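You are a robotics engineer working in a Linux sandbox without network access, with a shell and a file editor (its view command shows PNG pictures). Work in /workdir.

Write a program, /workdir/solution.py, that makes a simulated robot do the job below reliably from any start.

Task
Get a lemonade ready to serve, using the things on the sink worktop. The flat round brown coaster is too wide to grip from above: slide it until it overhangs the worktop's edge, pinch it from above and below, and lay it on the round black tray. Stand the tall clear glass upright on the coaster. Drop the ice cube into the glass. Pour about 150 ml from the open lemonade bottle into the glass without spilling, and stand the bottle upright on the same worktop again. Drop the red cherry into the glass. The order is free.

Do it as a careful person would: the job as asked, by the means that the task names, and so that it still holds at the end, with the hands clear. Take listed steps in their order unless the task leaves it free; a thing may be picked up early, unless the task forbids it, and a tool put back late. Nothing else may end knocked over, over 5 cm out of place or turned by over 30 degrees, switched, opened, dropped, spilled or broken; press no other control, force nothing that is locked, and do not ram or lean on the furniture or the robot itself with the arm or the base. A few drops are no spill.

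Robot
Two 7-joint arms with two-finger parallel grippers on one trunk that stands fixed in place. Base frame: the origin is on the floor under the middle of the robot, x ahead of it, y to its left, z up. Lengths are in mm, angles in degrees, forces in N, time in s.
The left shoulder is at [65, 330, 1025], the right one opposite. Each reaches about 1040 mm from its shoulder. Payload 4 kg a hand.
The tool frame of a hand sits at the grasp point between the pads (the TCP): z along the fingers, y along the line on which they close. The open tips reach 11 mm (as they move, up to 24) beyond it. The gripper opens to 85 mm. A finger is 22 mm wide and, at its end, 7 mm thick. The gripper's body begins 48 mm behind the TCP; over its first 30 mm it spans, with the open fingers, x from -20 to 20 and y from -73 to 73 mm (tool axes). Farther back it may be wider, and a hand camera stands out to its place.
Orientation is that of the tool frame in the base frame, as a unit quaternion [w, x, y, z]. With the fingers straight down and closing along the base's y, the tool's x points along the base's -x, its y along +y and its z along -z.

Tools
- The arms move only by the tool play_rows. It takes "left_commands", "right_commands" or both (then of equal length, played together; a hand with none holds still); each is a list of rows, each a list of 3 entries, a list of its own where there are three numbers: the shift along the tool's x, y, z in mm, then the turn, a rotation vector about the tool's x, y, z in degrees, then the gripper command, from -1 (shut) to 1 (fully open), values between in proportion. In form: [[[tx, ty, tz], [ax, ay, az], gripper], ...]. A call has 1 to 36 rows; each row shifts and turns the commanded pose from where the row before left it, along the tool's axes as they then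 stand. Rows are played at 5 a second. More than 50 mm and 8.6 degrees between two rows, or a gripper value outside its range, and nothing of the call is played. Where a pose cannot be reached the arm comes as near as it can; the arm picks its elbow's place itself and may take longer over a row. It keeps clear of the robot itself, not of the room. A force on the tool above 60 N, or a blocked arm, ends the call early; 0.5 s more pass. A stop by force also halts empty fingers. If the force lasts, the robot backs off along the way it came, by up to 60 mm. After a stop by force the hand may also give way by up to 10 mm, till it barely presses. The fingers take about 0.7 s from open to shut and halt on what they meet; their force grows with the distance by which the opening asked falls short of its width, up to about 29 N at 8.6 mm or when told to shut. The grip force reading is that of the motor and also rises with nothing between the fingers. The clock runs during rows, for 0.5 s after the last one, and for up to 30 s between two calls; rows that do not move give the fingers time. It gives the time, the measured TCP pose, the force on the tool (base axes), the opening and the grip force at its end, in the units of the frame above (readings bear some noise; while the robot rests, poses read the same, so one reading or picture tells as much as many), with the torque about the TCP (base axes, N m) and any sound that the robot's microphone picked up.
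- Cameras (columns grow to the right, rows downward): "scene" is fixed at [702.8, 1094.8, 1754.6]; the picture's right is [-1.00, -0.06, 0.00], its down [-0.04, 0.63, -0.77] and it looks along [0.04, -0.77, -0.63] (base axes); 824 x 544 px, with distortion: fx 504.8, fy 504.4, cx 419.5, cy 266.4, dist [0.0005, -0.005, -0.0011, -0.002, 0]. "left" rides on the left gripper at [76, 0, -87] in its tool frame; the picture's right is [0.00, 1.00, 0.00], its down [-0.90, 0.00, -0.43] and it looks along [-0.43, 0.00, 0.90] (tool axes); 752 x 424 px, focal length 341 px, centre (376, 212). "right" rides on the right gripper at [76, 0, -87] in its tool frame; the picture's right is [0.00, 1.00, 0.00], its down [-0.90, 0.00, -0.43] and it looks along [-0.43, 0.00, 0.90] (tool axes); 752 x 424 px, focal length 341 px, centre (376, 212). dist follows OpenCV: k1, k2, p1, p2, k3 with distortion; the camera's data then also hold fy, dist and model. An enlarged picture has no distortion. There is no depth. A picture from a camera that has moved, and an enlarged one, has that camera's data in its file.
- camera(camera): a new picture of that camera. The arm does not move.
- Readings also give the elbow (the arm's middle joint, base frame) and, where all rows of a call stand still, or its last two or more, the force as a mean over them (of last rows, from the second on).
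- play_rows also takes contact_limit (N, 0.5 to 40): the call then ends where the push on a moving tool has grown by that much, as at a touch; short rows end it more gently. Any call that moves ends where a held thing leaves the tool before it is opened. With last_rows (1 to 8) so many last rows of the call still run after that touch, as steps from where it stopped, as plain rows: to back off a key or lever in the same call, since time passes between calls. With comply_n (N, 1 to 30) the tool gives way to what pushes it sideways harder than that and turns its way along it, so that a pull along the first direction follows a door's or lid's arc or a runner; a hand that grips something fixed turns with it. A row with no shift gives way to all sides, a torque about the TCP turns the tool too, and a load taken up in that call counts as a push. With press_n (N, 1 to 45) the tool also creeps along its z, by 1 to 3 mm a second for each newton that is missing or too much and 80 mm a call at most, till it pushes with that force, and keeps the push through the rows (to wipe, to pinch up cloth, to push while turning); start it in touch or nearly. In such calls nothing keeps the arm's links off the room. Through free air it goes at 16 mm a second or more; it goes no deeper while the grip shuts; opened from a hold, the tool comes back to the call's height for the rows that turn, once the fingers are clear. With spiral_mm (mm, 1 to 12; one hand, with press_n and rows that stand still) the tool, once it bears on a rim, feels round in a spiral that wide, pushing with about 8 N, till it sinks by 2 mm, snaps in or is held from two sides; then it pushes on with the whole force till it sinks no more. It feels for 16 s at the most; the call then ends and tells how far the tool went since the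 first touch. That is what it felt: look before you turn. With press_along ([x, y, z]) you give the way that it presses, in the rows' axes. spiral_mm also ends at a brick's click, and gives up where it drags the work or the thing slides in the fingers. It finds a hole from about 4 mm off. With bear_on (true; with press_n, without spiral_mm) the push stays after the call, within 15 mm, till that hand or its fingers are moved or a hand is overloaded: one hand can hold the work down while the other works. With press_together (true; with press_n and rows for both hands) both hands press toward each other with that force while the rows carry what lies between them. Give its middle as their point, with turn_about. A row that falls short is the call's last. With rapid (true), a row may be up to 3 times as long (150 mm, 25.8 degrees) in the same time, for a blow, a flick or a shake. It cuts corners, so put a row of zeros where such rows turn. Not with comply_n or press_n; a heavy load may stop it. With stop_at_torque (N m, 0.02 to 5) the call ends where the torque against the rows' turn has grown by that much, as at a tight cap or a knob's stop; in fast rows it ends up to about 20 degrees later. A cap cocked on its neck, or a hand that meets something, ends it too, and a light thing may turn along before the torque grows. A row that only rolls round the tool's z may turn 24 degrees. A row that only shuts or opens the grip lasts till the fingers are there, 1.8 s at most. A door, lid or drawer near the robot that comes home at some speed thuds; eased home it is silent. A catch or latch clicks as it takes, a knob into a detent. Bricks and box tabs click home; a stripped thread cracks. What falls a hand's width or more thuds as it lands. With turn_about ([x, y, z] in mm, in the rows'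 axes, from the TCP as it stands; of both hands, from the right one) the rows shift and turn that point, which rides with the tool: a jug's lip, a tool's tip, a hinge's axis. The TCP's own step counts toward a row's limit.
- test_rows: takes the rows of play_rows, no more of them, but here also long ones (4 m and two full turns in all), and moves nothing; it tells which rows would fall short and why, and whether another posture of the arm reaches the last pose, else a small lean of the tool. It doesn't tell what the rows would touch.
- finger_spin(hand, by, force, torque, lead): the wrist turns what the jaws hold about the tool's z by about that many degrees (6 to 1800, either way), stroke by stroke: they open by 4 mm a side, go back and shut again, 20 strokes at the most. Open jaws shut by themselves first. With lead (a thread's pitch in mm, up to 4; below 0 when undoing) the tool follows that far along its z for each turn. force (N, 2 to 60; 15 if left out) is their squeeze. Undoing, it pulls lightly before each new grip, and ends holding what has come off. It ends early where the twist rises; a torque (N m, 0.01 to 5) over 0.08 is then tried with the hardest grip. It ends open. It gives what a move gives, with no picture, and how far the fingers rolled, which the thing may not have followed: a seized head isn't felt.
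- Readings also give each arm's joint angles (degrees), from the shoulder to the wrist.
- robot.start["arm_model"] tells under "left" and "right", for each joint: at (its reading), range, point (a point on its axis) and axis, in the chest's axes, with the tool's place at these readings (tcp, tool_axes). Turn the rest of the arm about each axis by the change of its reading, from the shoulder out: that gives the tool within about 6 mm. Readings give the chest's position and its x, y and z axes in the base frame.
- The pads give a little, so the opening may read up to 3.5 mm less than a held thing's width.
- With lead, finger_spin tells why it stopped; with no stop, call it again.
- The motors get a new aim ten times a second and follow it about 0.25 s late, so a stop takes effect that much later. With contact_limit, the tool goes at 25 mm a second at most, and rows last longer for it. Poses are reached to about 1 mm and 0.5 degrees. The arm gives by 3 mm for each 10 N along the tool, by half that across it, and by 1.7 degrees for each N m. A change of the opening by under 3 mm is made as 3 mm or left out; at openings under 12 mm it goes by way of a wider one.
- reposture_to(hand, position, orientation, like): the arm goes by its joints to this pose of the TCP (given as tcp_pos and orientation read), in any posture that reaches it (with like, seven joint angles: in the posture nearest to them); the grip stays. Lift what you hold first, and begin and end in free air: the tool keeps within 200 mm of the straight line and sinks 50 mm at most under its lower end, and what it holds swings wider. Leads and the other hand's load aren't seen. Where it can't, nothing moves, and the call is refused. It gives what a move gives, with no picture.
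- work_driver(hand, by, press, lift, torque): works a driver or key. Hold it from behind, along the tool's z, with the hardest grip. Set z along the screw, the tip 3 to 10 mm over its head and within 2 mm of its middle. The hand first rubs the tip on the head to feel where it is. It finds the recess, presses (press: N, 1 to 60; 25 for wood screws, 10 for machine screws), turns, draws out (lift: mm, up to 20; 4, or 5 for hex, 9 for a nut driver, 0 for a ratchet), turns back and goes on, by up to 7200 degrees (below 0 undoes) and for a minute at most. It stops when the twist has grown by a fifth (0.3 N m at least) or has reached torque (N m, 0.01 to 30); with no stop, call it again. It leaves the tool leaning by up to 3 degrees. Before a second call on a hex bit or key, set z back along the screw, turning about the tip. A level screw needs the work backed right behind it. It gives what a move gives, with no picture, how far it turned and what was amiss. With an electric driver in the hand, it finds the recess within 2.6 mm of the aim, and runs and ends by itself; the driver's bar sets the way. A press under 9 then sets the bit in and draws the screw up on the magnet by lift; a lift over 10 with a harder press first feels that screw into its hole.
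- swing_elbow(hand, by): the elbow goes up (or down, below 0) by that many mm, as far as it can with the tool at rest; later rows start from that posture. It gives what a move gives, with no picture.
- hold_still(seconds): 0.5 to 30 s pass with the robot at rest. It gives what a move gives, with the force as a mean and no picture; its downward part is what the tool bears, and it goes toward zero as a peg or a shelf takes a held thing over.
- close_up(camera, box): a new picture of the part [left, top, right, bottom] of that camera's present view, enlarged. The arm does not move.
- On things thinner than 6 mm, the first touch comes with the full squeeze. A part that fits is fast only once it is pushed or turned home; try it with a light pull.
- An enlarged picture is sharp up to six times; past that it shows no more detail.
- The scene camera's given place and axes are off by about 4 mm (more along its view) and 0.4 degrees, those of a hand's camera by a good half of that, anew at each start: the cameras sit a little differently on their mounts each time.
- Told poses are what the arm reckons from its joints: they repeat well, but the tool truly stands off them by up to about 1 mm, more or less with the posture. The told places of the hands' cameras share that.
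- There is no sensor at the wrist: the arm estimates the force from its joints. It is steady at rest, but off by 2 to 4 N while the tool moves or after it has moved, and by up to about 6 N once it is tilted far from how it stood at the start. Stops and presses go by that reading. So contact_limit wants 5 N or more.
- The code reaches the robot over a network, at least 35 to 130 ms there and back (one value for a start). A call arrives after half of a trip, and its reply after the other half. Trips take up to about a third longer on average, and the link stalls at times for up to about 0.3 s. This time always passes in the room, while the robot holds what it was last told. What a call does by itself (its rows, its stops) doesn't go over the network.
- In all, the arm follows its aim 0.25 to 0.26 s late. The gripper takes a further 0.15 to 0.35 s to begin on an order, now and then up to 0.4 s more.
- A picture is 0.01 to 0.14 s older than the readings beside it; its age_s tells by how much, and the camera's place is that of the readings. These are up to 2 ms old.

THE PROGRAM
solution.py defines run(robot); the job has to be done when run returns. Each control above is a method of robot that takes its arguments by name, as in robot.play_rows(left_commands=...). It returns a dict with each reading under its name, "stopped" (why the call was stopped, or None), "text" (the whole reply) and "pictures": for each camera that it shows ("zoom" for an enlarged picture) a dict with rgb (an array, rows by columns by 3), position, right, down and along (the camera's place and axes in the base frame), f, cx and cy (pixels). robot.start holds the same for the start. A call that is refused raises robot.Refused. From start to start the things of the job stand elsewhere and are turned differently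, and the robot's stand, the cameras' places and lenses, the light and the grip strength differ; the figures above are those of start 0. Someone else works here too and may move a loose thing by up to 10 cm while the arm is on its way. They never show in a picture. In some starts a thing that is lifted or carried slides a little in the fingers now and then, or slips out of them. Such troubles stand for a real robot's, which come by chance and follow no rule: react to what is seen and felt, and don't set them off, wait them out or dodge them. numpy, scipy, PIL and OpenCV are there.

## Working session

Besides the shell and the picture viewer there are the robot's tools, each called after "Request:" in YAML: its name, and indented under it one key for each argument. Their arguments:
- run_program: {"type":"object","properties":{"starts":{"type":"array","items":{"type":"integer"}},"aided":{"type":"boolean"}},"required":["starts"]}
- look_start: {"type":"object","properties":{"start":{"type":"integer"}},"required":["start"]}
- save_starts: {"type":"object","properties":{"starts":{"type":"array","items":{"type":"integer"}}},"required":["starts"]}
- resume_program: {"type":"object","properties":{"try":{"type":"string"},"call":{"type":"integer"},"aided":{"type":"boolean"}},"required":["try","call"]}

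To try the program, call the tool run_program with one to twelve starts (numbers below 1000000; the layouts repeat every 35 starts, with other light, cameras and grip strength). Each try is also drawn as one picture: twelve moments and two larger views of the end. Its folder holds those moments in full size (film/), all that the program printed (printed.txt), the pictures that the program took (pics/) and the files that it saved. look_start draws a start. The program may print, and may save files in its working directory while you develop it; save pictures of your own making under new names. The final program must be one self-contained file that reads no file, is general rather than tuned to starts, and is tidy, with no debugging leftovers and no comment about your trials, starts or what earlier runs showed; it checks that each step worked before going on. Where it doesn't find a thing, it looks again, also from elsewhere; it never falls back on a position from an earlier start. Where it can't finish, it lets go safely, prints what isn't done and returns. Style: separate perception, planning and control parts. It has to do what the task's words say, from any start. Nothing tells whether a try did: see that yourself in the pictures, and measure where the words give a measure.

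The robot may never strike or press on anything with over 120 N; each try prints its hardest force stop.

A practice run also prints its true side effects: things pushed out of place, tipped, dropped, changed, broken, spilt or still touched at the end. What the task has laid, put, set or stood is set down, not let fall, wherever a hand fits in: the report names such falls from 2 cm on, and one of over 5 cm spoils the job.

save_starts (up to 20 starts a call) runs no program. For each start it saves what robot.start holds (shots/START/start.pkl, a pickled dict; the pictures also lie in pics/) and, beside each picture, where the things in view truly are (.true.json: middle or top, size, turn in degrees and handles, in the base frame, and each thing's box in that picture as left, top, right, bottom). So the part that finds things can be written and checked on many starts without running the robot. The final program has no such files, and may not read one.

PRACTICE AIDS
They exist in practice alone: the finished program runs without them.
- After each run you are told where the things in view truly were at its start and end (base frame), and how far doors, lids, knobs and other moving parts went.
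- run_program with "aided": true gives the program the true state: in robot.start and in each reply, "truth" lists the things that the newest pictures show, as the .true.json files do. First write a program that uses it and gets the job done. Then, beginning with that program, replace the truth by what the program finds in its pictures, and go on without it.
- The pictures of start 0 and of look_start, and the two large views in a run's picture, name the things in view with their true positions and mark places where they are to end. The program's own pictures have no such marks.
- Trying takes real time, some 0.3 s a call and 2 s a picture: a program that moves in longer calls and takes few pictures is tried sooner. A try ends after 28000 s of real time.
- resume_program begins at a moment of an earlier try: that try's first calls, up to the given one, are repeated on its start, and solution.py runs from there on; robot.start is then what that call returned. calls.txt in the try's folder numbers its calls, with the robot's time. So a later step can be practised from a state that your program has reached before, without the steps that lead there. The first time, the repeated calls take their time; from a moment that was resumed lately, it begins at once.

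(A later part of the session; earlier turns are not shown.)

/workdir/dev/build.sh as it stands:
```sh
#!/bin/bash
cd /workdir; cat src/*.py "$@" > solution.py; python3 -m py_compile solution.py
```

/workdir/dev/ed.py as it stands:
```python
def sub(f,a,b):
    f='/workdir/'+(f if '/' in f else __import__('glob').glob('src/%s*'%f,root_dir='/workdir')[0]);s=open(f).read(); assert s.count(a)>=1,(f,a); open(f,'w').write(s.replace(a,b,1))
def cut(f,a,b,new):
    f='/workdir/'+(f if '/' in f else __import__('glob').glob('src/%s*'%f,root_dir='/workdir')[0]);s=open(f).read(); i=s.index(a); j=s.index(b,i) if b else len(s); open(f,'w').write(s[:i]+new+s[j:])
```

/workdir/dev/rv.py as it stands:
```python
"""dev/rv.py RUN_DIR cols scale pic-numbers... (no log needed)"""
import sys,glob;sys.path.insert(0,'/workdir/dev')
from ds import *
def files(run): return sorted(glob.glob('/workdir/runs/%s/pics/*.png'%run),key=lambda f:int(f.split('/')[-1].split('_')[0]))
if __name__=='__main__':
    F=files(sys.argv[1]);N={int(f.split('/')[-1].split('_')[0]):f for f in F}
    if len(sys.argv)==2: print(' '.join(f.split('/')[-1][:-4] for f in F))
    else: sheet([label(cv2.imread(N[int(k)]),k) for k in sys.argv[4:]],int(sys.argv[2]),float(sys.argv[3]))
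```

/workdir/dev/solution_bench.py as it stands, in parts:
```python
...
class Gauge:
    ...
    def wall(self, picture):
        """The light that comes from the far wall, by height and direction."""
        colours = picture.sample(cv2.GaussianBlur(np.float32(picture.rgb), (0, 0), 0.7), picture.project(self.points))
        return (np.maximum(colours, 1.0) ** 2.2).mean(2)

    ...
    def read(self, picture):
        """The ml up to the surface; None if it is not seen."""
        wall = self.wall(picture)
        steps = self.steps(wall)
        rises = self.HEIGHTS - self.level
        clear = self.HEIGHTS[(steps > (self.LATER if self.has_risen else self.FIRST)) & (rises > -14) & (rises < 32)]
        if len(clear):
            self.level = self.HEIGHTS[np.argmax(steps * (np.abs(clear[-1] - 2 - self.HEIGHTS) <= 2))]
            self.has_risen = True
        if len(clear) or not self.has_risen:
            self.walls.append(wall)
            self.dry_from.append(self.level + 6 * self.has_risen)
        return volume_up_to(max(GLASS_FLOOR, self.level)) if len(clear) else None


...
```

```bash
cd /workdir; cat dev/mock.py | head -150; cat dev/truth.py | head -120; grep -n "def grip\|def has\|GRIPS\|FIRM" -A3 src/*.py | head -80
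```

```text
"""Kinematic stand-in for the robot, for checking the program's logic offline."""
import sys,os,time,pickle,json; sys.path.insert(0,'/workdir'); sys.path.insert(0,'/workdir/dev')
import importlib.util
src=''.join(open(f).read() for f in sorted(__import__('glob').glob('/workdir/src/*.py'))+['/workdir/dev/log.py','/workdir/dev/truth.py']);fn='/tmp/mock_%d.py'%os.getpid();open(fn,'w').write(src)
spec=importlib.util.spec_from_file_location('solution',fn);S=importlib.util.module_from_spec(spec);sys.modules['solution']=S;spec.loader.exec_module(S)
from solution import np,Pose,Rotation,UP,vec,heading,turn,apart
from t_plan import true_world,arms_of
NAMES={'tray':'round tray','coaster':'coaster','glass':'tall glass','ice':'ice cube','bottle':'lemonade bottle','cherry':'cocktail cherry','cap':'lid'}
H={'tray':24,'coaster':6,'glass':150,'ice':24,'bottle':233,'cherry':19,'cap':16};WID={'coaster':6,'glass':62,'ice':26,'bottle':58,'cherry':20}
class Mock:
    class Refused(Exception): pass
    def __init__(s,n,seed=None):
        s.d=pickle.load(open(f'/workdir/shots/{n%35}/start.pkl','rb'));s.W=true_world(n%35);s.arms=arms_of(n%35);s.clock=0
        s.q={k:np.array(s.d[k+'_joint angles']) for k in S.SIDES};s.w={k:85. for k in S.SIDES};s.held={k:None for k in S.SIDES}
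        s.P={k:s.fk(k) for k in S.SIDES};s.rng=np.random.default_rng(n);s.move=n>=35;s.moved=set();s.hits=[];s.vol=0.;s.tilt=0.;s.a0=s.rng.uniform(74,87);s.k=s.rng.uniform(8,20);s.y=s.rng.uniform(20,30);s.t=0.;s.hist=[(0,0.)];s.tilts=[(0,0.)];s.slip=n>=70
        s.start={**s.d,**s.reply()};s.start['pictures']=s.d['pictures']
    def fk(s,k):
        p,R,_,_=s.arms[k].forward(s.q[k][None]);return Pose(p[0],R[0])
    def truth(s):
        w=s.W.worktop
        T=[dict(name=NAMES[k],centre=list((p+UP*H[k]/2).round()),foot_top_z=[round(p[2]),0],yaw=s.W.ice_yaw,tilt=0) for k,p in s.W.places.items()]
        T+=[dict(name=n,centre=list(c[0]),foot_top_z=[910,0],tilt=0) for n,c in zip(('spray bottle','washing-up liquid'),s.W.clutter)]
        return T+[dict(name='right sink unit worktop',yaw=w.azimuth-90)]
    def flow(s):
        while s.t<s.clock:
            s.t+=.05
            if s.tilts[-1][0]<s.t-1 and s.tilts[-1][1]<60: continue
            a=np.interp(s.t-.25,*zip(*s.tilts[-60:]));s.vol+=.05*s.k*max(0,a-s.a0-s.vol/s.y)**1.3;s.hist.append((s.t,s.vol))
    def seen_volume(s): s.flow();v=np.interp(s.clock-.3,*zip(*s.hist));s.clock+=.3;return v
    def reply(s,stopped=None,text=''):
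        s.flow();r=dict(stopped=stopped,text=text,clock=s.clock,truth=s.truth())
        for k in S.SIDES:
            x,y,z,w=Rotation.from_matrix(s.P[k].R).as_quat()
            r.update({k+'_tcp_pos':s.P[k].p,k+'_orientation':[w,x,y,z],k+'_joint angles':s.q[k],k+'_gripper_width':round(s.w[k],1),k+'_finger_force':28 if s.held[k] else 0,k+'_wrist_force':[0,0,0]})
        return r
    def camera(s,camera): s.clock+=.2;return dict(s.reply(),pictures={camera:s.d['pictures'][camera]})
    def close_up(s,camera,box): s.clock+=.2;return dict(s.reply(),pictures={'zoom':s.d['pictures'][camera]})
    def hold_still(s,seconds): s.clock+=seconds; return s.reply()
    def reposture_to(s,hand,position,orientation,like):
        s.q[hand]=np.array(like);s.P[hand]=s.fk(hand);s.clock+=6;return s.reply()
    def swing_elbow(s,hand,by):
        A=s.arms[hand];q=s.q[hand][None];h0=A.elbow_height(q)[0]
        for _ in range(60):
            C=np.vstack([A.solve(q+s.rng.normal(0,4,(12,7)),[s.P[hand]]*12,5)[0],q]);q=C[A.elbow_height(C).argmax()][None]
            if A.elbow_height(q)[0]>h0+by: break
        s.q[hand]=q[0];s.clock+=3;return s.reply()
    def test_rows(s,**kw):
        k='left' if 'left_commands' in kw else 'right';P,q=s.P[k],s.q[k][None]
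        for t,a,g in kw[k+'_commands']:
            N=Pose(P.place(t),P.R@turn(a,1))
            for x in S.sweep([P,N],50,9)[1:]: q,m=s.arms[k].solve(q,[x],6)
            if m[0]>4: return dict(text='would fall short')
            P=N
        return dict(text='every row is in reach')
    def play_rows(s,contact_limit=None,**kw):
        k='left' if 'left_commands' in kw else 'right';rows=kw[k+'_commands'];assert 1<=len(rows)<=36;s.clock+=.1
        s.tilts.append((s.clock,s.tilts[-1][1]))
        for t,a,g in rows:
            assert np.linalg.norm(t)<=50 and np.linalg.norm(a)<=8.6 and -1<=g<=1
            N=Pose(s.P[k].place(t),s.P[k].R@turn(a,1));q,m=s.arms[k].solve(s.q[k][None],[N],6);s.clock+=.2
            if m[0]>8: print('MOCK: out of reach',m)
            s.q[k]=q[0];old,s.P[k]=s.P[k],N;P=s.W.places;want=(g+1)*42.5
            if s.held[k]:
                n,loc,up=s.held[k]
                if n=='bottle': s.tilts.append((s.clock,np.degrees(np.arccos(min(1,(N.R@up)[2])))))
                if s.slip and n in('ice','cherry','coaster') and n+'slip' not in s.moved and s.rng.random()<.12 and N.p[2]>960:
                    s.moved.add(n+'slip');c=s.W.set_down(n,P[n]+np.r_[s.rng.normal(0,15,2),0]);r=S.SHAPES[n][0][0]
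                    if s.W.worktop.margin(c)>15 and s.W.gap_to_things(c,(n,'coaster'))>r: P[n]=c;s.held[k]=None;s.w[k]=want;return s.reply('thing left')
                if s.slip and n in('glass','bottle') and n+'slip' not in s.moved and s.rng.random()<.06 and (N.R@up)[2]>.999 and P[n][2]>940:
                    s.moved.add(n+'slip');d=min(s.rng.choice([15,35,80]),P[n][2]-s.W.set_down(n,P[n])[2]);loc=loc-up*d;s.held[k]=(n,loc,up);print('MOCK slide',n,round(d))
                if want>WID[n]: s.held[k]=None;s.w[k]=want;P[n]=s.W.set_down(n,P[n])
                else:
                    P[n]=N.place(loc)
                    if contact_limit and P[n][2]<s.W.set_down(n,P[n])[2]: return s.reply('touch')
            else:
                s.w[k]=want
                if want<18:
                    for n in WID:
                        l=N.local(P[n]+UP*(min(H[n]/2,N.p[2]-P[n][2]) if H[n]<100 else N.p[2]-P[n][2]))
                        if np.abs(l[:2]).max()<12 and -15<l[2]<(70 if n=='coaster' else 28): s.held[k]=(n,N.local(P[n]),N.R[2]);s.w[k]=WID[n]
                pts=N.place(S.hand_points(round(s.w[k])))
                if contact_limit and s.W.gap_to_room(pts).min()<0: return s.reply('touch')
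                tip=N.place(S.lowest_corner(s.w[k],75))
                if tip[2]<915 and abs(s.w[k]-55)<1 and apart(tip,P['coaster'])<43: P['coaster']=vec(tip+S.unit(vec(N.p-old.p+[1e-9,0,0],0))*42,910)
                for n in WID:
                    if s.move and n not in s.moved and apart(N.p,P[n])<220 and N.p[2]<1120 and P[n][2]==910:
                        s.moved.add(n)
                        for _ in range(50):
                            c=P[n]+heading(s.rng.uniform(0,360))*s.rng.uniform(30,100);r=S.SHAPES[n][0][0]
                            if s.W.worktop.margin(c)>r+12 and s.W.gap_to_things(c,(n,))>r+10 and apart(c,P['tray'])>180+r and apart(c,N.p)>120: P[n]=c;break
            pts=N.place(S.hand_points(round(s.w[k])))
            g=min(s.W.gap_to_room(pts).min(),s.W.gap_to_things(pts,('coaster','ice','cherry')+((s.held[k][0],) if s.held[k] else ())).min())
            if g<-2: s.hits.append((round(s.clock),round(g)))
        s.clock+=.5
        return s.reply()
if __name__=='__main__':
    os.makedirs('/tmp/mock',exist_ok=True);os.chdir('/tmp/mock')
    import io,contextlib,signal
    def late(*a): raise TimeoutError
    signal.signal(signal.SIGALRM,late)
    for n in map(int,sys.argv[1:]):
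        m=Mock(n);S.TRUE.clear();S.SHORT.clear();S.JOB[0]=None;t=time.time();signal.alarm(240)
        with open(f'/tmp/mock/{n}.txt','w',1) as f,contextlib.redirect_stdout(f): S.run(m)
        out=open(f'/tmp/mock/{n}.txt').read();P=m.W.places
        ok=apart(P['coaster'],P['tray'])<112 and all(apart(P[k],P['coaster'])<15 for k in('glass','ice','cherry')) and abs(m.vol-150)<15 and not any(m.held.values())
        print(n,'OK' if ok else 'FAIL','sim %d cpu %d vol %d'%(m.clock,time.time()-t,m.vol),'swings',out.count(' repo'),'hits',m.hits[:3],[l[16:].replace('or something near it is not where it was','moved') for l in out.split('\n') if l.startswith(('While','MOCK:','Trace')) and not any(x in l for x in('thing left','has slid','not where'))][:6],flush=True)
# ---- mock only: truth instead of perception ----
def true_room():
    az=TRUE['top']['yaw']+90; tray=true_foot('tray'); return World(Worktop(vec(tray,910)-heading(az)*242,az,-550,655),{'tray':tray})
def find_room(pictures): return true_room()
def find_clutter(world,pictures): return replace(world,clutter=[(true_foot(k),60.,280.) for k in('spray','soap')])
def sightings(world,name,pictures,centre=None):
    p=true_foot(name)+np.r_[np.random.normal(0,1,2),0]
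    hidden=name in('ice','cherry') and apart(p,true_foot('glass'))<30
    return [Sighting(.0 if (centre is not None and apart(p,centre)>MOVED_BY*1.2) or hidden else .8,p,int(round(TRUE['ice']['yaw']%90/7.5))%12*(name=='ice'))]
def novelty(*a): return 9.
def find_eye(p): return EYE
def _read(self,picture):
    v=JOB[0].link.robot.seen_volume()
    self.has_risen=v>=5;return None if v<5 else v+sum(x for k,x in DISPLACES.items() if apart(true_foot(k),true_foot('glass'))<30)+np.random.normal(0,1.2)
Gauge.read=_read;Gauge.__init__=lambda *a:None
def find_slide(p,pose,hold,sideways):
    d=(pose.local(JOB[0].link.robot.W.places[hold.name])-hold.foot)@hold.upright.T
    return d*UP if abs(d[2])>(30 if hold.name=='bottle' and sideways<10 else 3.5) else np.zeros(3)
_P=Picture.__init__
def _init(self,data,hidden=()): Camera.__init__(self,data);self.free=np.ones((424,752),np.float32)
Picture.__init__=_init
src/40_control.py:9:GRIPS = {  # the openings asked in turn, and the widths that the thing may then have; soft things are eased into
src/40_control.py-10-    "coaster": ((0.0,), 3, 10), "glass": ((0.0,), 56, 68), "ice": ((0.0,), 21, 30),
src/40_control.py-11-    "bottle": ((67.0, 55.0, 52.0, 49.0, 0.0), 52, 70), "cherry": ((28.0, 22.0, 16.5), 17, 21.5)}
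src/40_control.py:12:FIRM = 20.0    # N from which no narrower opening is asked: a full squeeze can dent the bottle
src/40_control.py-13-
src/40_control.py-14-
src/40_control.py-15-class Trouble(Exception):
--
src/40_control.py:75:    def has(self, name):
src/40_control.py-76-        """Whether something as wide as this thing keeps the fingers from the opening that is asked."""
src/40_control.py:77:        _, low, high = GRIPS[name]
src/40_control.py-78-        return max(low, self.opening + 1.0) <= self.width <= high
src/40_control.py-79-
src/40_control.py-80-    def rows(self, poses):
--
src/40_control.py:153:        for opening in GRIPS[hold.name][0]:
src/40_control.py-154-            self.open_to(opening)
src/40_control.py:155:            if self.has(hold.name) and self.reading("finger_force") >= FIRM:
src/40_control.py-156-                break
src/40_control.py-157-        if not self.has(hold.name):
src/40_control.py-158-            width = self.width
```

```bash
cd /workdir; export OMP_NUM_THREADS=1 OPENBLAS_NUM_THREADS=1
python - <<'EOF'
import sys;sys.path.insert(0,'dev')
from ed import *
cut('26','        wall = self.wall(picture)\n        steps = self.steps(wall)','        if len(clear):\n','''        wall, rises = self.wall(picture), self.HEIGHTS - self.level
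        steps = self.steps(wall) * (rises > -14) * (rises < 32)
        clear = self.HEIGHTS[steps > max(self.LATER if self.has_risen else self.FIRST, 0.2 * steps.max())]
''')
sub('dev/mock.py',"if want<18:\n                    for n in WID:\n","if want<18 or 54<want<56 and abs(N.R[2,2])<.5:\n                    for n in (WID if want<18 else ['bottle']):\n")
EOF
dev/build.sh; cp solution.py dev/solution_bench.py; sed -n 10,62p src/26*; cd dev; (python t_g5.py | cut -c1-150 > /tmp/g5.txt) & (cd /workdir/dev; timeout 500 python mock.py $(seq 0 17) > /tmp/m1.txt 2>&1); wait; cat /tmp/g5.txt /tmp/m1.txt
```

```text
    return math.pi * (height - GLASS_FLOOR) * (low * low + low * high + high * high) / 3000


class Gauge:
    """Reads the level in the glass for a camera that stands still.

    The far wall is brighter below the surface: a step that was not there while the wall was dry.
    """

    HEIGHTS = np.arange(0.0, GLASS_HEIGHT, 0.5)
    STEP = np.repeat([1.0, 0.0, -1.0], (8, 3, 8)) / 8
    FIRST, LATER = 0.15, 0.08    # the sizes from which a step counts, against the brightness of the dry wall

    def __init__(self, picture, glass, filled):
        """filled: the ml that are in the glass already."""
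        far = -arc(1.0, 0.0, 31, 60)[:, 0] @ turn(UP, azimuth_of(picture.position - glass)).T
        heights = self.HEIGHTS[:, None, None]
        self.points = glass + inner_radius(heights) * far + heights * UP
        self.level = np.interp(filled, volume_up_to(self.HEIGHTS), self.HEIGHTS)
        self.walls, self.dry_from, self.has_risen = [self.wall(picture)], [self.level], False

    def wall(self, picture):
        """The light that comes from the far wall, by height and direction."""
        colours = picture.sample(cv2.GaussianBlur(np.float32(picture.rgb), (0, 0), 0.7), picture.project(self.points))
        return (np.maximum(colours, 1.0) ** 2.2).mean(2)

    def steps(self, wall):
        """For each height, the step that is new against all earlier views of it dry, bar one."""
        earlier, above = np.array(self.walls), self.HEIGHTS > 105
        exposures = np.median(earlier[:, above] / wall[above], (1, 2), keepdims=True)
        changes = (wall * exposures - earlier) / (2.2 * np.median(earlier[0, np.abs(self.HEIGHTS - 65) < 20]))
        steps = np.median(ndimage.correlate1d(changes, self.STEP, axis=1), axis=2)
        ranked = np.sort(np.where(self.HEIGHTS > np.array(self.dry_from)[:, None], steps, np.inf), axis=0)[:2]
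        return np.where(np.isfinite(ranked), ranked, 0.0).max(0)

    def read(self, picture):
        """The ml up to the surface; None if it is not seen."""
        wall, rises = self.wall(picture), self.HEIGHTS - self.level
        steps = self.steps(wall) * (rises > -14) * (rises < 32)
        clear = self.HEIGHTS[steps > max(self.LATER if self.has_risen else self.FIRST, 0.2 * steps.max())]
        if len(clear):
            self.level = self.HEIGHTS[np.argmax(steps * (np.abs(clear[-1] - 2 - self.HEIGHTS) <= 2))]
            self.has_risen = True
        if len(clear) or not self.has_risen:
            self.walls.append(wall)
            self.dry_from.append(self.level + 6 * self.has_risen)
        return volume_up_to(max(GLASS_FLOOR, self.level)) if len(clear) else None


NECK = Pattern(np.vstack([arc(15.5, 217, 20), arc(MOUTH_RADIUS - 1, BOTTLE_HEIGHT, 12),
                          flanks([(28, 162), (13, 205)], 5)]),
               (0, 4.0, 0, 0), rings(12, (14.5, 217)), rings(12, (21, 217), (8, 200)))

106 - 24 30 40 46 50 55 60 65 70 73 77 80 r82 | old 81.5 new 81.5 rest 0.15 dry max 0.026 ml 147
108 - 28 26 32 40 44 48 53 58 64 69 72 76 80 r82 | old 82.5 new 82.0 rest 0.16 dry max 0.020 ml 149
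109 - 29 29 38 44 47 52 56 61 66 71 76 80 r82 | old 81.5 new 82.5 rest 0.27 dry max 0.024 ml 150
112 - 23 32 38 44 48 55 60 66 68 71 76 78 80 82 r84 | old 85.0 new 84.0 rest 0.54 dry max 0.027 ml 154
113 - 30 29 37 42 46 49 54 58 64 68 74 79 r82 | old 80.5 new 81.5 rest 0.16 dry max 0.050 ml 147
114 - 36 46 54 62 65 68 74 78 80 81 r84 | old 83.0 new 83.5 rest 0.27 dry max 0.136 ml 152
116 - 28 28 32 44 52 58 62 66 70 76 80 r80 | old 80.5 new 80.5 rest 0.43 dry max 0.023 ml 145
117 - 30 32 36 44 48 52 57 63 68 72 76 78 80 80 r84 | old 84.5 new 84.5 rest 0.17 dry max 0.012 ml 155
118 - 16 26 31 42 46 50 54 61 66 70 74 78 r78 | old 80.0 new 78.5 rest 0.18 dry max 0.015 ml 140
120 - 28 27 38 45 48 54 59 63 67 72 77 80 r82 | old 83.0 new 82.5 rest 0.46 dry max 0.023 ml 150
131 - 34 36 36 44 48 52 56 60 66 70 78 r78 78 78 78 78 79 78 r78 | old 84.5 new 78.5 rest 0.38 dry max 0.030 ml 140
156 - 36 36 38 45 51 54 59 65 69 72 77 80 r82 | old 82.5 new 82.0 rest 0.52 dry max 0.026 ml 149
157 - 32 34 36 34 44 47 50 56 60 66 70 75 79 82 r84 | old 83.5 new 83.5 rest 0.13 dry max 0.024 ml 152
158 - 32 31 39 47 52 56 60 66 71 75 78 80 r82 | old 81.5 new 82.0 rest 0.32 dry max 0.023 ml 149
159 - 24 34 41 48 54 58 59 66 72 75 78 80 82 r84 | old 84.5 new 84.0 rest 0.28 dry max 0.056 ml 154
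160 - 22 24 35 46 50 54 58 63 70 75 78 78 80 82 r84 | old 94.0 new 84.5 rest 0.28 dry max 0.049 ml 155
163 - 21 36 34 45 48 52 59 64 68 71 76 80 r82 | old 82.5 new 82.0 rest 0.14 dry max 0.018 ml 149
165 - 34 32 42 45 50 56 60 64 69 74 78 80 81 r83 | old 83.0 new 83.0 rest 0.22 dry max 0.015 ml 151
167 - 22 32 41 46 49 56 62 66 70 74 78 82 r84 | old 83.5 new 84.0 rest 0.36 dry max 0.033 ml 154
168 - 28 26 34 44 48 53 58 63 67 72 76 81 r83 | old 83.5 new 83.0 rest 0.47 dry max 0.039 ml 151
169 - 28 28 30 38 47 51 55 59 64 70 73 76 80 r82 | old 82.5 new 82.0 rest 0.71 dry max 0.050 ml 149
171 - 36 39 36 40 44 50 54 60 64 69 74 79 r80 | old 80.5 new 80.5 rest 0.52 dry max 0.037 ml 145
175 - 30 31 37 44 48 52 56 61 66 74 76 78 79 79 80 r84 | old 84.0 new 84.0 rest 0.36 dry max 0.029 ml 154
176 - 23 32 40 48 61 63 70 76 78 80 80 r83 | old 82.5 new 83.0 rest 0.16 dry max 0.030 ml 151
177 - 23 21 26 36 40 45 48 54 60 68 72 76 79 81 r83 | old 83.5 new 83.0 rest 0.35 dry max 0.036 ml 151
179 - 30 27 34 45 54 58 62 65 72 78 80 r82 | old 81.5 new 82.0 rest 0.17 dry max 0.016 ml 149
180 - 28 32 43 50 54 59 64 68 73 76 80 r81 | old 81.5 new 81.0 rest 0.19 dry max 0.009 ml 146
182 - 22 30 48 54 57 60 66 71 76 78 81 r82 | old 83.5 new 82.5 rest 0.47 dry max 0.066 ml 150
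185 - 23 28 38 46 56 58 63 68 73 77 82 r83 | old 83.5 new 83.0 rest 0.20 dry max 0.029 ml 151
192 - 20 22 34 42 48 52 60 64 66 72 76 80 r82 | old 82.5 new 82.5 rest 0.18 dry max 0.010 ml 150
201 - 30 29 36 44 46 50 56 61 66 70 76 78 79 82 r84 | old 84.0 new 84.5 rest 0.18 dry max 0.019 ml 155
207 - 21 30 39 46 54 58 63 67 72 76 80 r82 | old 82.0 new 82.5 rest 0.25 dry max 0.092 ml 150
208 - 24 31 44 48 52 56 62 68 72 76 79 80 82 r86 | old 85.0 new 85.5 rest 0.20 dry max 0.101 ml 157
209 - 18 22 34 40 46 48 54 54 64 70 76 78 80 r82 | old 82.0 new 82.0 rest 0.33 dry max 0.031 ml 149
213 - 29 32 42 46 50 54 60 64 70 74 76 78 80 r84 | old 83.0 new 83.5 rest 0.18 dry max 0.021 ml 152
216 - 22 28 r34 34 34 35 40 42 46 50 r58 56 60 60 65 70 r74 75 78 78 80 80 82 r84 | old 84.0 new 83.5 rest 0.57 dry max 0.027 ml 152
218 - 22 24 38 48 52 58 63 66 70 74 78 82 r84 | old 85.0 new 84.0 rest 0.20 dry max 0.013 ml 154
219 - 20 24 34 44 48 56 59 62 68 74 78 79 80 82 83 r86 | old 87.0 new 86.5 rest 0.39 dry max 0.023 ml 160
221 - 29 26 36 44 47 50 55 60 65 70 74 79 r81 | old 81.5 new 81.0 rest 0.30 dry max 0.030 ml 146
222 - 22 30 38 43 46 52 58 64 67 72 75 78 80 r82 | old 82.5 new 82.0 rest 0.16 dry max 0.011 ml 149
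223 - 22 26 34 44 48 54 58 62 68 73 75 80 r82 | old 82.0 new 82.5 rest 0.38 dry max 0.033 ml 150
224 - 18 29 34 42 46 49 54 62 65 68 74 78 80 r82 | old 82.0 new 82.0 rest 0.29 dry max 0.019 ml 149
225 - 31 28 34 42 46 50 55 61 65 68 74 77 80 r82 | old 82.0 new 81.5 rest 0.46 dry max 0.063 ml 147
226 - 21 26 35 43 48 50 56 63 66 72 76 78 81 r84 | old 83.5 new 83.5 rest 0.18 dry max 0.026 ml 152
228 - 20 26 34 41 46 53 56 60 65 68 74 79 r81 | old 81.5 new 81.0 rest 0.30 dry max 0.024 ml 146
229 - 28 36 40 46 50 54 58 64 70 74 79 r82 | old 81.0 new 81.5 rest 0.25 dry max 0.014 ml 147
230 r- | old 92.0 new None rest 0.00 dry max 0.016 ml -19
231 - 40 34 35 34 40 46 49 56 60 66 71 74 76 80 r81 | old 81.5 new 81.0 rest 0.40 dry max 0.026 ml 146
232 - 30 27 40 44 50 58 60 64 68 74 80 r80 | old 81.0 new 80.5 rest 0.38 dry max 0.061 ml 145
233 - 18 28 35 44 48 51 56 61 66 71 76 79 82 r82 | old 82.5 new 82.0 rest 0.17 dry max 0.021 ml 149
234 - 28 26 33 40 47 54 58 62 67 71 76 78 80 r82 | old 82.0 new 82.5 rest 0.30 dry max 0.015 ml 150
235 - 16 26 31 36 40 46 49 54 60 64 68 71 72 76 r78 | old 78.0 new 78.5 rest 0.19 dry max 0.016 ml 140
236 - 20 22 32 40 46 50 54 60 64 70 74 78 80 r82 | old 82.5 new 82.0 rest 0.13 dry max 0.023 ml 149
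237 r- | old None new None rest 0.00 dry max 0.040 ml -19
238 - 20 24 33 44 49 54 58 62 68 73 78 80 83 r84 | old 94.0 new 83.5 rest 0.45 dry max 0.023 ml 152
239 - 28 23 28 36 42 46 50 53 60 64 69 74 78 r80 | old 80.0 new 80.0 rest 0.37 dry max 0.030 ml 143
240 - 28 24 32 40 46 50 54 58 64 68 72 78 80 r83 | old 82.5 new 83.0 rest 0.17 dry max 0.019 ml 151
241 - 31 34 42 47 51 54 60 66 69 73 76 80 r82 | old 82.0 new 82.0 rest 0.38 dry max 0.026 ml 149
-0.10377358490566038 0.5351643246672768 -0.8681948424068768 0.5650695693424792
0 OK sim 348 cpu 14 vol 151 swings 8 hits [] []
1 OK sim 360 cpu 21 vol 152 swings 14 hits [] []
2 OK sim 335 cpu 19 vol 150 swings 8 hits [] []
3 OK sim 333 cpu 19 vol 148 swings 10 hits [] []
4 OK sim 404 cpu 27 vol 150 swings 13 hits [] []
5 OK sim 370 cpu 32 vol 146 swings 14 hits [] []
6 OK sim 324 cpu 21 vol 156 swings 5 hits [] []
7 OK sim 351 cpu 18 vol 156 swings 10 hits [] []
8 OK sim 366 cpu 18 vol 148 swings 15 hits [] []
9 OK sim 354 cpu 23 vol 155 swings 12 hits [] []
10 OK sim 352 cpu 15 vol 148 swings 7 hits [] []
11 OK sim 331 cpu 41 vol 156 swings 6 hits [] []
12 OK sim 338 cpu 18 vol 150 swings 9 hits [] []
13 OK sim 375 cpu 28 vol 145 swings 16 hits [] []
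14 OK sim 374 cpu 17 vol 147 swings 12 hits [] []
15 OK sim 349 cpu 15 vol 155 swings 11 hits [] []
16 OK sim 360 cpu 13 vol 157 swings 13 hits [] ['ch [8.41808379]']
17 OK sim 371 cpu 19 vol 148 swings 9 hits [] ['lay the coaster on the tray: the glass was in the way.']
```

```bash
cd /workdir; export OMP_NUM_THREADS=1 OPENBLAS_NUM_THREADS=1; cd dev; (timeout 500 python mock.py $(seq 18 26) > /tmp/m1.txt 2>&1) & (timeout 500 python mock.py $(seq 27 34) > /tmp/m2.txt 2>&1); wait; cat /tmp/m1.txt /tmp/m2.txt; cd ..; dev/build.sh; python dev/lint.py; wc solution.py; cp solution.py dev/solution_final2.py
```

```text
18 OK sim 348 cpu 28 vol 152 swings 10 hits [] []
19 OK sim 351 cpu 20 vol 150 swings 11 hits [] []
20 OK sim 346 cpu 24 vol 148 swings 13 hits [] []
21 OK sim 373 cpu 19 vol 155 swings 12 hits [] []
22 OK sim 325 cpu 17 vol 151 swings 8 hits [] []
23 OK sim 360 cpu 41 vol 153 swings 10 hits [] []
24 OK sim 330 cpu 19 vol 147 swings 9 hits [] []
25 OK sim 342 cpu 20 vol 150 swings 11 hits [] []
26 OK sim 357 cpu 87 vol 151 swings 7 hits [] []
27 OK sim 367 cpu 21 vol 145 swings 14 hits [] []
28 OK sim 351 cpu 23 vol 150 swings 11 hits [] []
29 OK sim 355 cpu 24 vol 159 swings 13 hits [] []
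30 OK sim 359 cpu 19 vol 148 swings 11 hits [] []
31 OK sim 368 cpu 20 vol 155 swings 13 hits [] []
32 OK sim 355 cpu 18 vol 155 swings 13 hits [] []
33 OK sim 349 cpu 46 vol 146 swings 11 hits [] []
34 OK sim 340 cpu 20 vol 154 swings 10 hits [] []
unused ['run']
stage ['plan']
2394 lines; prints 3 open 0 ['earlier', 'earlier', 'earlier', 'earlier', 'earlier']
  2393  13573 117579 solution.py
```

```bash
cd /workdir; sed -i 's/against all earlier views of it dry, bar one/against all views of it dry, bar one/; s/\bearlier\b/before/g' src/26_pour_sight.py; dev/build.sh; python dev/lint.py; grep -n "before" src/26*; cp solution.py dev/solution_final2.py; cp solution.py dev/solution_bench.py; python -c "import solution"; df -h /workdir | tail -1
```

```text
unused ['run']
stage ['plan']
2394 lines; prints 3 open 0 []
38:        before, above = np.array(self.walls), self.HEIGHTS > 105
39:        exposures = np.median(before[:, above] / wall[above], (1, 2), keepdims=True)
40:        changes = (wall * exposures - before) / (2.2 * np.median(before[0, np.abs(self.HEIGHTS - 65) < 20]))
/dev/vda        252G   12G   71G  14% /
```

Request:
run_program:
  starts: [242,243,244,245,246,247,248,249,250,251,252,253]

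```text
start 242: the program ran to its end; ended at 550 s after 410 calls; force stops 0; side effects: none; picture: runs/047_start242/film.png
truly, at the start (base frame, mm): coaster middle [620.0, -307.0, 913.0], turned 135.0 degrees; round tray middle [720.0, 50.0, 922.0], turned 180.0 degrees; tall glass middle [636.0, -449.0, 985.0], turned 151.0 degrees; ice cube middle [522.0, 352.0, 922.0], turned -121.0 degrees; lemonade bottle middle [807.0, 551.0, 1026.0], turned -133.0 degrees; right sink unit worktop top [788.0, 91.0, 910.0], turned -90.0 degrees; cocktail cherry middle [560.0, -130.0, 919.0], turned -180.0 degrees; lid middle [850.0, 400.0, 918.0], turned -180.0 degrees
truly, at the end (base frame, mm): coaster middle [724.0, 49.0, 917.0], turned 130.0 degrees; round tray middle [720.0, 50.0, 922.0], turned -180.0 degrees; tall glass middle [724.0, 48.0, 995.0], turned 148.0 degrees; lemonade bottle middle [803.0, 550.0, 1026.0], turned -133.0 degrees; right sink unit worktop top [788.0, 91.0, 910.0], turned -90.0 degrees; lid middle [850.0, 400.0, 918.0], turned -180.0 degrees
truly, parts that move: spray bottle trigger turns from 0 (shut) to 20 (open) degrees: -0 at the start, -0 to -0 on the way, -0 at the end; tap lever turns from 0 (shut) to 40 (open) degrees: -0 at the start, -0 to -0 on the way, -0 at the end
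While trying to drop the ice into the glass: the fingers shut to 0 mm and did not hold the ice.
While trying to drop the ice into the glass: the ice or something near it is not where it was.
The lemonade is ready.

start 243: the program ran to its end; ended at 604 s after 401 calls; force stops 0; side effects: none; picture: runs/047_start243/film.png
truly, at the start (base frame, mm): coaster middle [629.0, -438.0, 913.0], turned -145.0 degrees; round tray middle [720.0, 50.0, 922.0], turned 180.0 degrees; tall glass middle [845.0, -256.0, 985.0], turned -108.0 degrees; ice cube middle [775.0, 283.0, 922.0], turned 104.0 degrees; lemonade bottle middle [588.0, 537.0, 1026.0], turned -159.0 degrees; right sink unit worktop top [788.0, 90.0, 910.0], turned -90.0 degrees; cocktail cherry middle [560.0, -130.0, 919.0], turned 180.0 degrees
truly, at the end (base frame, mm): coaster middle [726.0, 53.0, 917.0], turned -121.0 degrees; round tray middle [720.0, 50.0, 922.0], turned 180.0 degrees; tall glass middle [729.0, 58.0, 995.0], turned -84.0 degrees; lemonade bottle middle [588.0, 536.0, 1026.0], turned -154.0 degrees; right sink unit worktop top [788.0, 90.0, 910.0], turned -90.0 degrees
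truly, parts that move: spray bottle trigger turns from 0 (shut) to 20 (open) degrees: -0 at the start, -0 to -0 on the way, -0 at the end; sink unit cupboard door turns from 0 (shut) to 94 (open) degrees: 0 at the start, 0 to 0 on the way, 0 at the end
While trying to drop the ice into the glass: the ice or something near it is not where it was.
While trying to drop the ice into the glass: the ice or something near it is not where it was.
The lemonade is ready.

start 244: the program ran to its end; ended at 474 s after 360 calls; force stops 0; side effects: none; picture: runs/047_start244/film.png
truly, at the start (base frame, mm): coaster middle [785.0, -131.0, 913.0], turned 139.0 degrees; round tray middle [720.0, 150.0, 922.0], turned 180.0 degrees; tall glass middle [816.0, -265.0, 985.0], turned 114.0 degrees; ice cube middle [551.0, 387.0, 922.0], turned -55.0 degrees; lemonade bottle middle [561.0, 470.0, 1026.0], turned 117.0 degrees; right sink unit worktop top [788.0, 190.0, 910.0], turned -90.0 degrees; cocktail cherry middle [560.0, -30.0, 919.0], turned 180.0 degrees
truly, at the end (base frame, mm): coaster middle [720.0, 152.0, 917.0], turned -170.0 degrees; round tray middle [720.0, 150.0, 922.0], turned 180.0 degrees; tall glass middle [717.0, 151.0, 995.0], turned 160.0 degrees; lemonade bottle middle [562.0, 469.0, 1026.0], turned 122.0 degrees; right sink unit worktop top [788.0, 190.0, 910.0], turned -90.0 degrees; lid middle [850.0, 500.0, 918.0], turned 180.0 degrees
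truly, parts that move: spray bottle trigger turns from 0 (shut) to 20 (open) degrees: -0 at the start, -0 to -0 on the way, -0 at the end; sink unit cupboard door turns from 0 (shut) to 94 (open) degrees: 0 at the start, 0 to 0 on the way, 0 at the end
The lemonade is ready.

start 245: the program ran to its end; ended at 500 s after 415 calls; force stops 0; side effects: none; picture: runs/047_start245/film.png
truly, at the start (base frame, mm): coaster middle [642.0, -441.0, 913.0], turned 153.0 degrees; round tray middle [770.0, 50.0, 922.0], turned 180.0 degrees; tall glass middle [787.0, -449.0, 985.0], turned 128.0 degrees; ice cube middle [573.0, 356.0, 922.0], turned 114.0 degrees; lemonade bottle middle [766.0, 587.0, 1026.0], turned -25.0 degrees; right sink unit worktop top [838.0, 90.0, 910.0], turned -90.0 degrees; cocktail cherry middle [610.0, -130.0, 919.0], turned 180.0 degrees
truly, at the end (base frame, mm): coaster middle [772.0, 47.0, 917.0], turned 149.0 degrees; round tray middle [770.0, 50.0, 922.0], turned 180.0 degrees; tall glass middle [776.0, 52.0, 995.0], turned 156.0 degrees; lemonade bottle middle [773.0, 588.0, 1026.0], turned -25.0 degrees; right sink unit worktop top [838.0, 90.0, 910.0], turned -90.0 degrees; lid middle [900.0, 400.0, 918.0], turned 180.0 degrees
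truly, parts that move: spray bottle trigger turns from 0 (shut) to 20 (open) degrees: -0 at the start, -0 to -0 on the way, -0 at the end; sink unit cupboard door turns from 0 (shut) to 94 (open) degrees: 0 at the start, 0 to 0 on the way, 0 at the end; tap lever turns from 0 (shut) to 40 (open) degrees: -0 at the start, -0 to -0 on the way, -0 at the end
While trying to drop the ice into the glass: the fingers shut to 0 mm and did not hold the ice.
While trying to drop the ice into the glass: the ice or something near it is not where it was.
The lemonade is ready.

start 246: the program ran to its end; ended at 496 s after 367 calls; force stops 0; side effects: none; picture: runs/047_start246/film.png
truly, at the start (base frame, mm): coaster middle [641.0, -342.0, 913.0], turned -108.0 degrees; round tray middle [720.0, 50.0, 922.0], turned 180.0 degrees; tall glass middle [588.0, -205.0, 985.0], turned 107.0 degrees; ice cube middle [573.0, 474.0, 922.0], turned 170.0 degrees; lemonade bottle middle [678.0, 361.0, 1026.0], turned -29.0 degrees; right sink unit worktop top [788.0, 90.0, 910.0], turned -90.0 degrees; cocktail cherry middle [560.0, -130.0, 919.0], turned 180.0 degrees
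truly, at the end (base frame, mm): coaster middle [722.0, 54.0, 917.0], turned -117.0 degrees; round tray middle [720.0, 50.0, 922.0], turned 180.0 degrees; tall glass middle [720.0, 56.0, 995.0], turned 82.0 degrees; lemonade bottle middle [678.0, 358.0, 1026.0], turned -103.0 degrees; right sink unit worktop top [788.0, 90.0, 910.0], turned -90.0 degrees; lid middle [850.0, 400.0, 918.0], turned 180.0 degrees
truly, parts that move: spray bottle trigger turns from 0 (shut) to 20 (open) degrees: -0 at the start, -0 to -0 on the way, -0 at the end; sink unit cupboard door turns from 0 (shut) to 94 (open) degrees: 0 at the start, 0 to 0 on the way, 0 at the end
The lemonade is ready.

start 247: the program ran to its end; ended at 443 s after 368 calls; force stops 0; side effects: none; picture: runs/047_start247/film.png
truly, at the start (base frame, mm): coaster middle [724.0, -350.0, 913.0], turned 75.0 degrees; round tray middle [820.0, 50.0, 922.0], turned 180.0 degrees; tall glass middle [865.0, -358.0, 985.0], turned 49.0 degrees; ice cube middle [612.0, 431.0, 922.0], turned -161.0 degrees; lemonade bottle middle [921.0, 491.0, 1026.0], turned -136.0 degrees; right sink unit worktop top [888.0, 91.0, 910.0], turned -90.0 degrees; cocktail cherry middle [660.0, -130.0, 919.0], turned -180.0 degrees
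truly, at the end (base frame, mm): coaster middle [827.0, 54.0, 917.0], turned 146.0 degrees; round tray middle [820.0, 50.0, 922.0], turned -180.0 degrees; tall glass middle [828.0, 52.0, 995.0], turned 77.0 degrees; lemonade bottle middle [920.0, 490.0, 1026.0], turned -136.0 degrees; right sink unit worktop top [888.0, 91.0, 910.0], turned -90.0 degrees; lid middle [950.0, 400.0, 918.0], turned -180.0 degrees; washing-up liquid middle [1098.0, 191.0, 1022.0], turned -100.0 degrees
truly, parts that move: spray bottle trigger turns from 0 (shut) to 20 (open) degrees: -0 at the start, -0 to -0 on the way, -0 at the end; sink unit cupboard door turns from 0 (shut) to 94 (open) degrees: 0 at the start, 0 to 0 on the way, 0 at the end
The lemonade is ready.

start 248: the program ran to its end; ended at 508 s after 397 calls; force stops 0; side effects: none; picture: runs/047_start248/film.png
truly, at the start (base frame, mm): coaster middle [534.0, -479.0, 913.0], turned 0.0 degrees; round tray middle [720.0, -50.0, 922.0], turned 180.0 degrees; tall glass middle [802.0, -306.0, 985.0], turned -15.0 degrees; ice cube middle [642.0, 280.0, 922.0], turned 47.0 degrees; lemonade bottle middle [792.0, 380.0, 1026.0], turned 156.0 degrees; right sink unit worktop top [788.0, -10.0, 910.0], turned -90.0 degrees; cocktail cherry middle [560.0, -230.0, 919.0], turned 180.0 degrees
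truly, at the end (base frame, mm): coaster middle [723.0, -44.0, 917.0], turned 10.0 degrees; round tray middle [720.0, -50.0, 922.0], turned 180.0 degrees; tall glass middle [721.0, -43.0, 995.0], turned 6.0 degrees; lemonade bottle middle [786.0, 379.0, 1026.0], turned 170.0 degrees; right sink unit worktop top [788.0, -10.0, 910.0], turned -90.0 degrees; lid middle [850.0, 300.0, 918.0], turned 180.0 degrees
truly, parts that move: spray bottle trigger turns from 0 (shut) to 20 (open) degrees: -0 at the start, -0 to -0 on the way, -0 at the end
While trying to pour the lemonade: the bottle is not in sight.
The lemonade is ready.

start 249: the program ran to its end; ended at 571 s after 441 calls; force stops 0; side effects: none; picture: runs/047_start249/film.png
truly, at the start (base frame, mm): coaster middle [182.0, -715.0, 913.0], turned 174.0 degrees; round tray middle [544.0, -474.0, 922.0], turned 135.0 degrees; tall glass middle [445.0, -911.0, 985.0], turned 61.0 degrees; ice cube middle [427.0, -283.0, 922.0], turned -133.0 degrees; lemonade bottle middle [908.0, -185.0, 1026.0], turned 2.0 degrees; right sink unit worktop top [621.0, -493.0, 910.0], turned -135.0 degrees; cocktail cherry middle [304.0, -488.0, 919.0], turned 135.0 degrees
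truly, at the end (base frame, mm): coaster middle [543.0, -477.0, 917.0], turned -137.0 degrees; round tray middle [544.0, -474.0, 922.0], turned 135.0 degrees; tall glass middle [544.0, -476.0, 995.0], turned 40.0 degrees; lemonade bottle middle [908.0, -183.0, 1026.0], turned -2.0 degrees; right sink unit worktop top [621.0, -493.0, 910.0], turned -135.0 degrees; lid middle [884.0, -318.0, 918.0], turned 135.0 degrees; washing-up liquid middle [840.0, -571.0, 1022.0], turned -145.0 degrees
truly, parts that move: spray bottle trigger turns from 0 (shut) to 20 (open) degrees: -0 at the start, -0 to -0 on the way, -0 at the end; sink unit cupboard door turns from 0 (shut) to 94 (open) degrees: 0 at the start, 0 to 0 on the way, 0 at the end
The lemonade is ready.

start 250: the program ran to its end; ended at 538 s after 382 calls; force stops 0; side effects: none; picture: runs/047_start250/film.png
truly, at the start (base frame, mm): coaster middle [624.0, -229.0, 913.0], turned 148.0 degrees; round tray middle [720.0, 50.0, 922.0], turned 180.0 degrees; tall glass middle [810.0, -311.0, 985.0], turned -133.0 degrees; ice cube middle [782.0, 284.0, 922.0], turned -84.0 degrees; lemonade bottle middle [518.0, 434.0, 1026.0], turned 46.0 degrees; right sink unit worktop top [788.0, 90.0, 910.0], turned -90.0 degrees; cocktail cherry middle [560.0, -130.0, 919.0], turned 180.0 degrees
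truly, at the end (base frame, mm): coaster middle [728.0, 48.0, 917.0], turned 137.0 degrees; round tray middle [720.0, 50.0, 922.0], turned 180.0 degrees; tall glass middle [727.0, 52.0, 995.0], turned -90.0 degrees; lemonade bottle middle [519.0, 432.0, 1026.0], turned 31.0 degrees; right sink unit worktop top [788.0, 90.0, 910.0], turned -90.0 degrees
truly, parts that move: spray bottle trigger turns from 0 (shut) to 20 (open) degrees: -0 at the start, -0 to -0 on the way, -0 at the end; sink unit cupboard door turns from 0 (shut) to 94 (open) degrees: 0 at the start, 0 to 0 on the way, 0 at the end
The lemonade is ready.

start 251: the program ran to its end; ended at 454 s after 378 calls; force stops 0; side effects: none; picture: runs/047_start251/film.png
truly, at the start (base frame, mm): coaster middle [633.0, 45.0, 913.0], turned 110.0 degrees; round tray middle [720.0, 350.0, 922.0], turned 180.0 degrees; tall glass middle [954.0, -102.0, 985.0], turned 33.0 degrees; ice cube middle [557.0, 577.0, 922.0], turned 129.0 degrees; lemonade bottle middle [656.0, 792.0, 1026.0], turned -173.0 degrees; right sink unit worktop top [788.0, 390.0, 910.0], turned -90.0 degrees; cocktail cherry middle [560.0, 170.0, 919.0], turned 180.0 degrees
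truly, at the end (base frame, mm): coaster middle [718.0, 351.0, 917.0], turned 88.0 degrees; round tray middle [720.0, 350.0, 922.0], turned 180.0 degrees; tall glass middle [715.0, 352.0, 995.0], turned 67.0 degrees; lemonade bottle middle [657.0, 792.0, 1026.0], turned -177.0 degrees; right sink unit worktop top [788.0, 390.0, 910.0], turned -90.0 degrees; lid middle [850.0, 700.0, 918.0], turned 180.0 degrees
truly, parts that move: spray bottle trigger turns from 0 (shut) to 20 (open) degrees: -0 at the start, -0 to -0 on the way, -0 at the end
The lemonade is ready.

start 252: the program ran to its end; ended at 505 s after 371 calls; force stops 0; side effects: none; picture: runs/047_start252/film.png
truly, at the start (base frame, mm): coaster middle [695.0, -215.0, 913.0], turned 8.0 degrees; round tray middle [820.0, 50.0, 922.0], turned 180.0 degrees; tall glass middle [702.0, -343.0, 985.0], turned -9.0 degrees; ice cube middle [727.0, 362.0, 922.0], turned 28.0 degrees; lemonade bottle middle [613.0, 283.0, 1026.0], turned 171.0 degrees; right sink unit worktop top [888.0, 90.0, 910.0], turned -90.0 degrees; cocktail cherry middle [660.0, -130.0, 919.0], turned 180.0 degrees
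truly, at the end (base frame, mm): coaster middle [821.0, 51.0, 917.0], turned 67.0 degrees; round tray middle [820.0, 50.0, 922.0], turned 180.0 degrees; tall glass middle [823.0, 48.0, 995.0], turned 49.0 degrees; lemonade bottle middle [615.0, 282.0, 1026.0], turned 166.0 degrees; right sink unit worktop top [888.0, 90.0, 910.0], turned -90.0 degrees
truly, parts that move: sink unit cupboard door turns from 0 (shut) to 94 (open) degrees: 0 at the start, 0 to 0 on the way, 0 at the end; spray bottle trigger turns from 0 (shut) to 20 (open) degrees: -0 at the start, -0 to -0 on the way, -0 at the end
The lemonade is ready.

start 253: the program ran to its end; ended at 555 s after 383 calls; force stops 0; side effects: none; picture: runs/047_start253/film.png
truly, at the start (base frame, mm): coaster middle [647.0, -214.0, 913.0], turned 81.0 degrees; round tray middle [720.0, 50.0, 922.0], turned 180.0 degrees; tall glass middle [959.0, -305.0, 985.0], turned -76.0 degrees; ice cube middle [805.0, 387.0, 922.0], turned -161.0 degrees; lemonade bottle middle [582.0, 434.0, 1026.0], turned -144.0 degrees; right sink unit worktop top [788.0, 90.0, 910.0], turned -90.0 degrees; cocktail cherry middle [560.0, -130.0, 919.0], turned 180.0 degrees
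truly, at the end (base frame, mm): coaster middle [721.0, 50.0, 917.0], turned 142.0 degrees; round tray middle [720.0, 50.0, 922.0], turned 180.0 degrees; tall glass middle [724.0, 50.0, 995.0], turned -48.0 degrees; lemonade bottle middle [581.0, 428.0, 1026.0], turned -135.0 degrees; right sink unit worktop top [788.0, 90.0, 910.0], turned -90.0 degrees; lid middle [850.0, 400.0, 918.0], turned 180.0 degrees
truly, parts that move: spray bottle trigger turns from 0 (shut) to 20 (open) degrees: -0 at the start, -0 to -0 on the way, -0 at the end; sink unit cupboard door turns from 0 (shut) to 94 (open) degrees: 0 at the start, 0 to 0 on the way, 0 at the end
The lemonade is ready.
```

```bash
cd /workdir; export OMP_NUM_THREADS=1 OPENBLAS_NUM_THREADS=1; cat dev/fin2.py; python dev/fin2.py 047
```

```text
import sys,glob;sys.path.insert(0,'/workdir/dev')
from rv import *
def last_level(run):
    C=[l.split()[3] for l in open('/workdir/runs/%s/calls.txt'%run)];F=[f for f in files(run) if not f.split('/')[-1].startswith('000_')]
    i=max(k for k,c in enumerate(C) if c=='hold_still');return F[sum(c in('camera','close_up') for c in C[:i])]
if __name__=='__main__':
    ims=[]
    for d in sorted(glob.glob('/workdir/runs/%s_start*'%sys.argv[1]),key=lambda d:int(d.split('start')[1])):
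        try: im=cv2.imread(last_level(d.split('/')[-1]));w=im.shape[1];ims.append(label(im[:,w//2-150:w//2+150].copy(),d.split('start')[1]))
        except Exception as e: print(d,e)
    sheet(ims,6,0.9)
```

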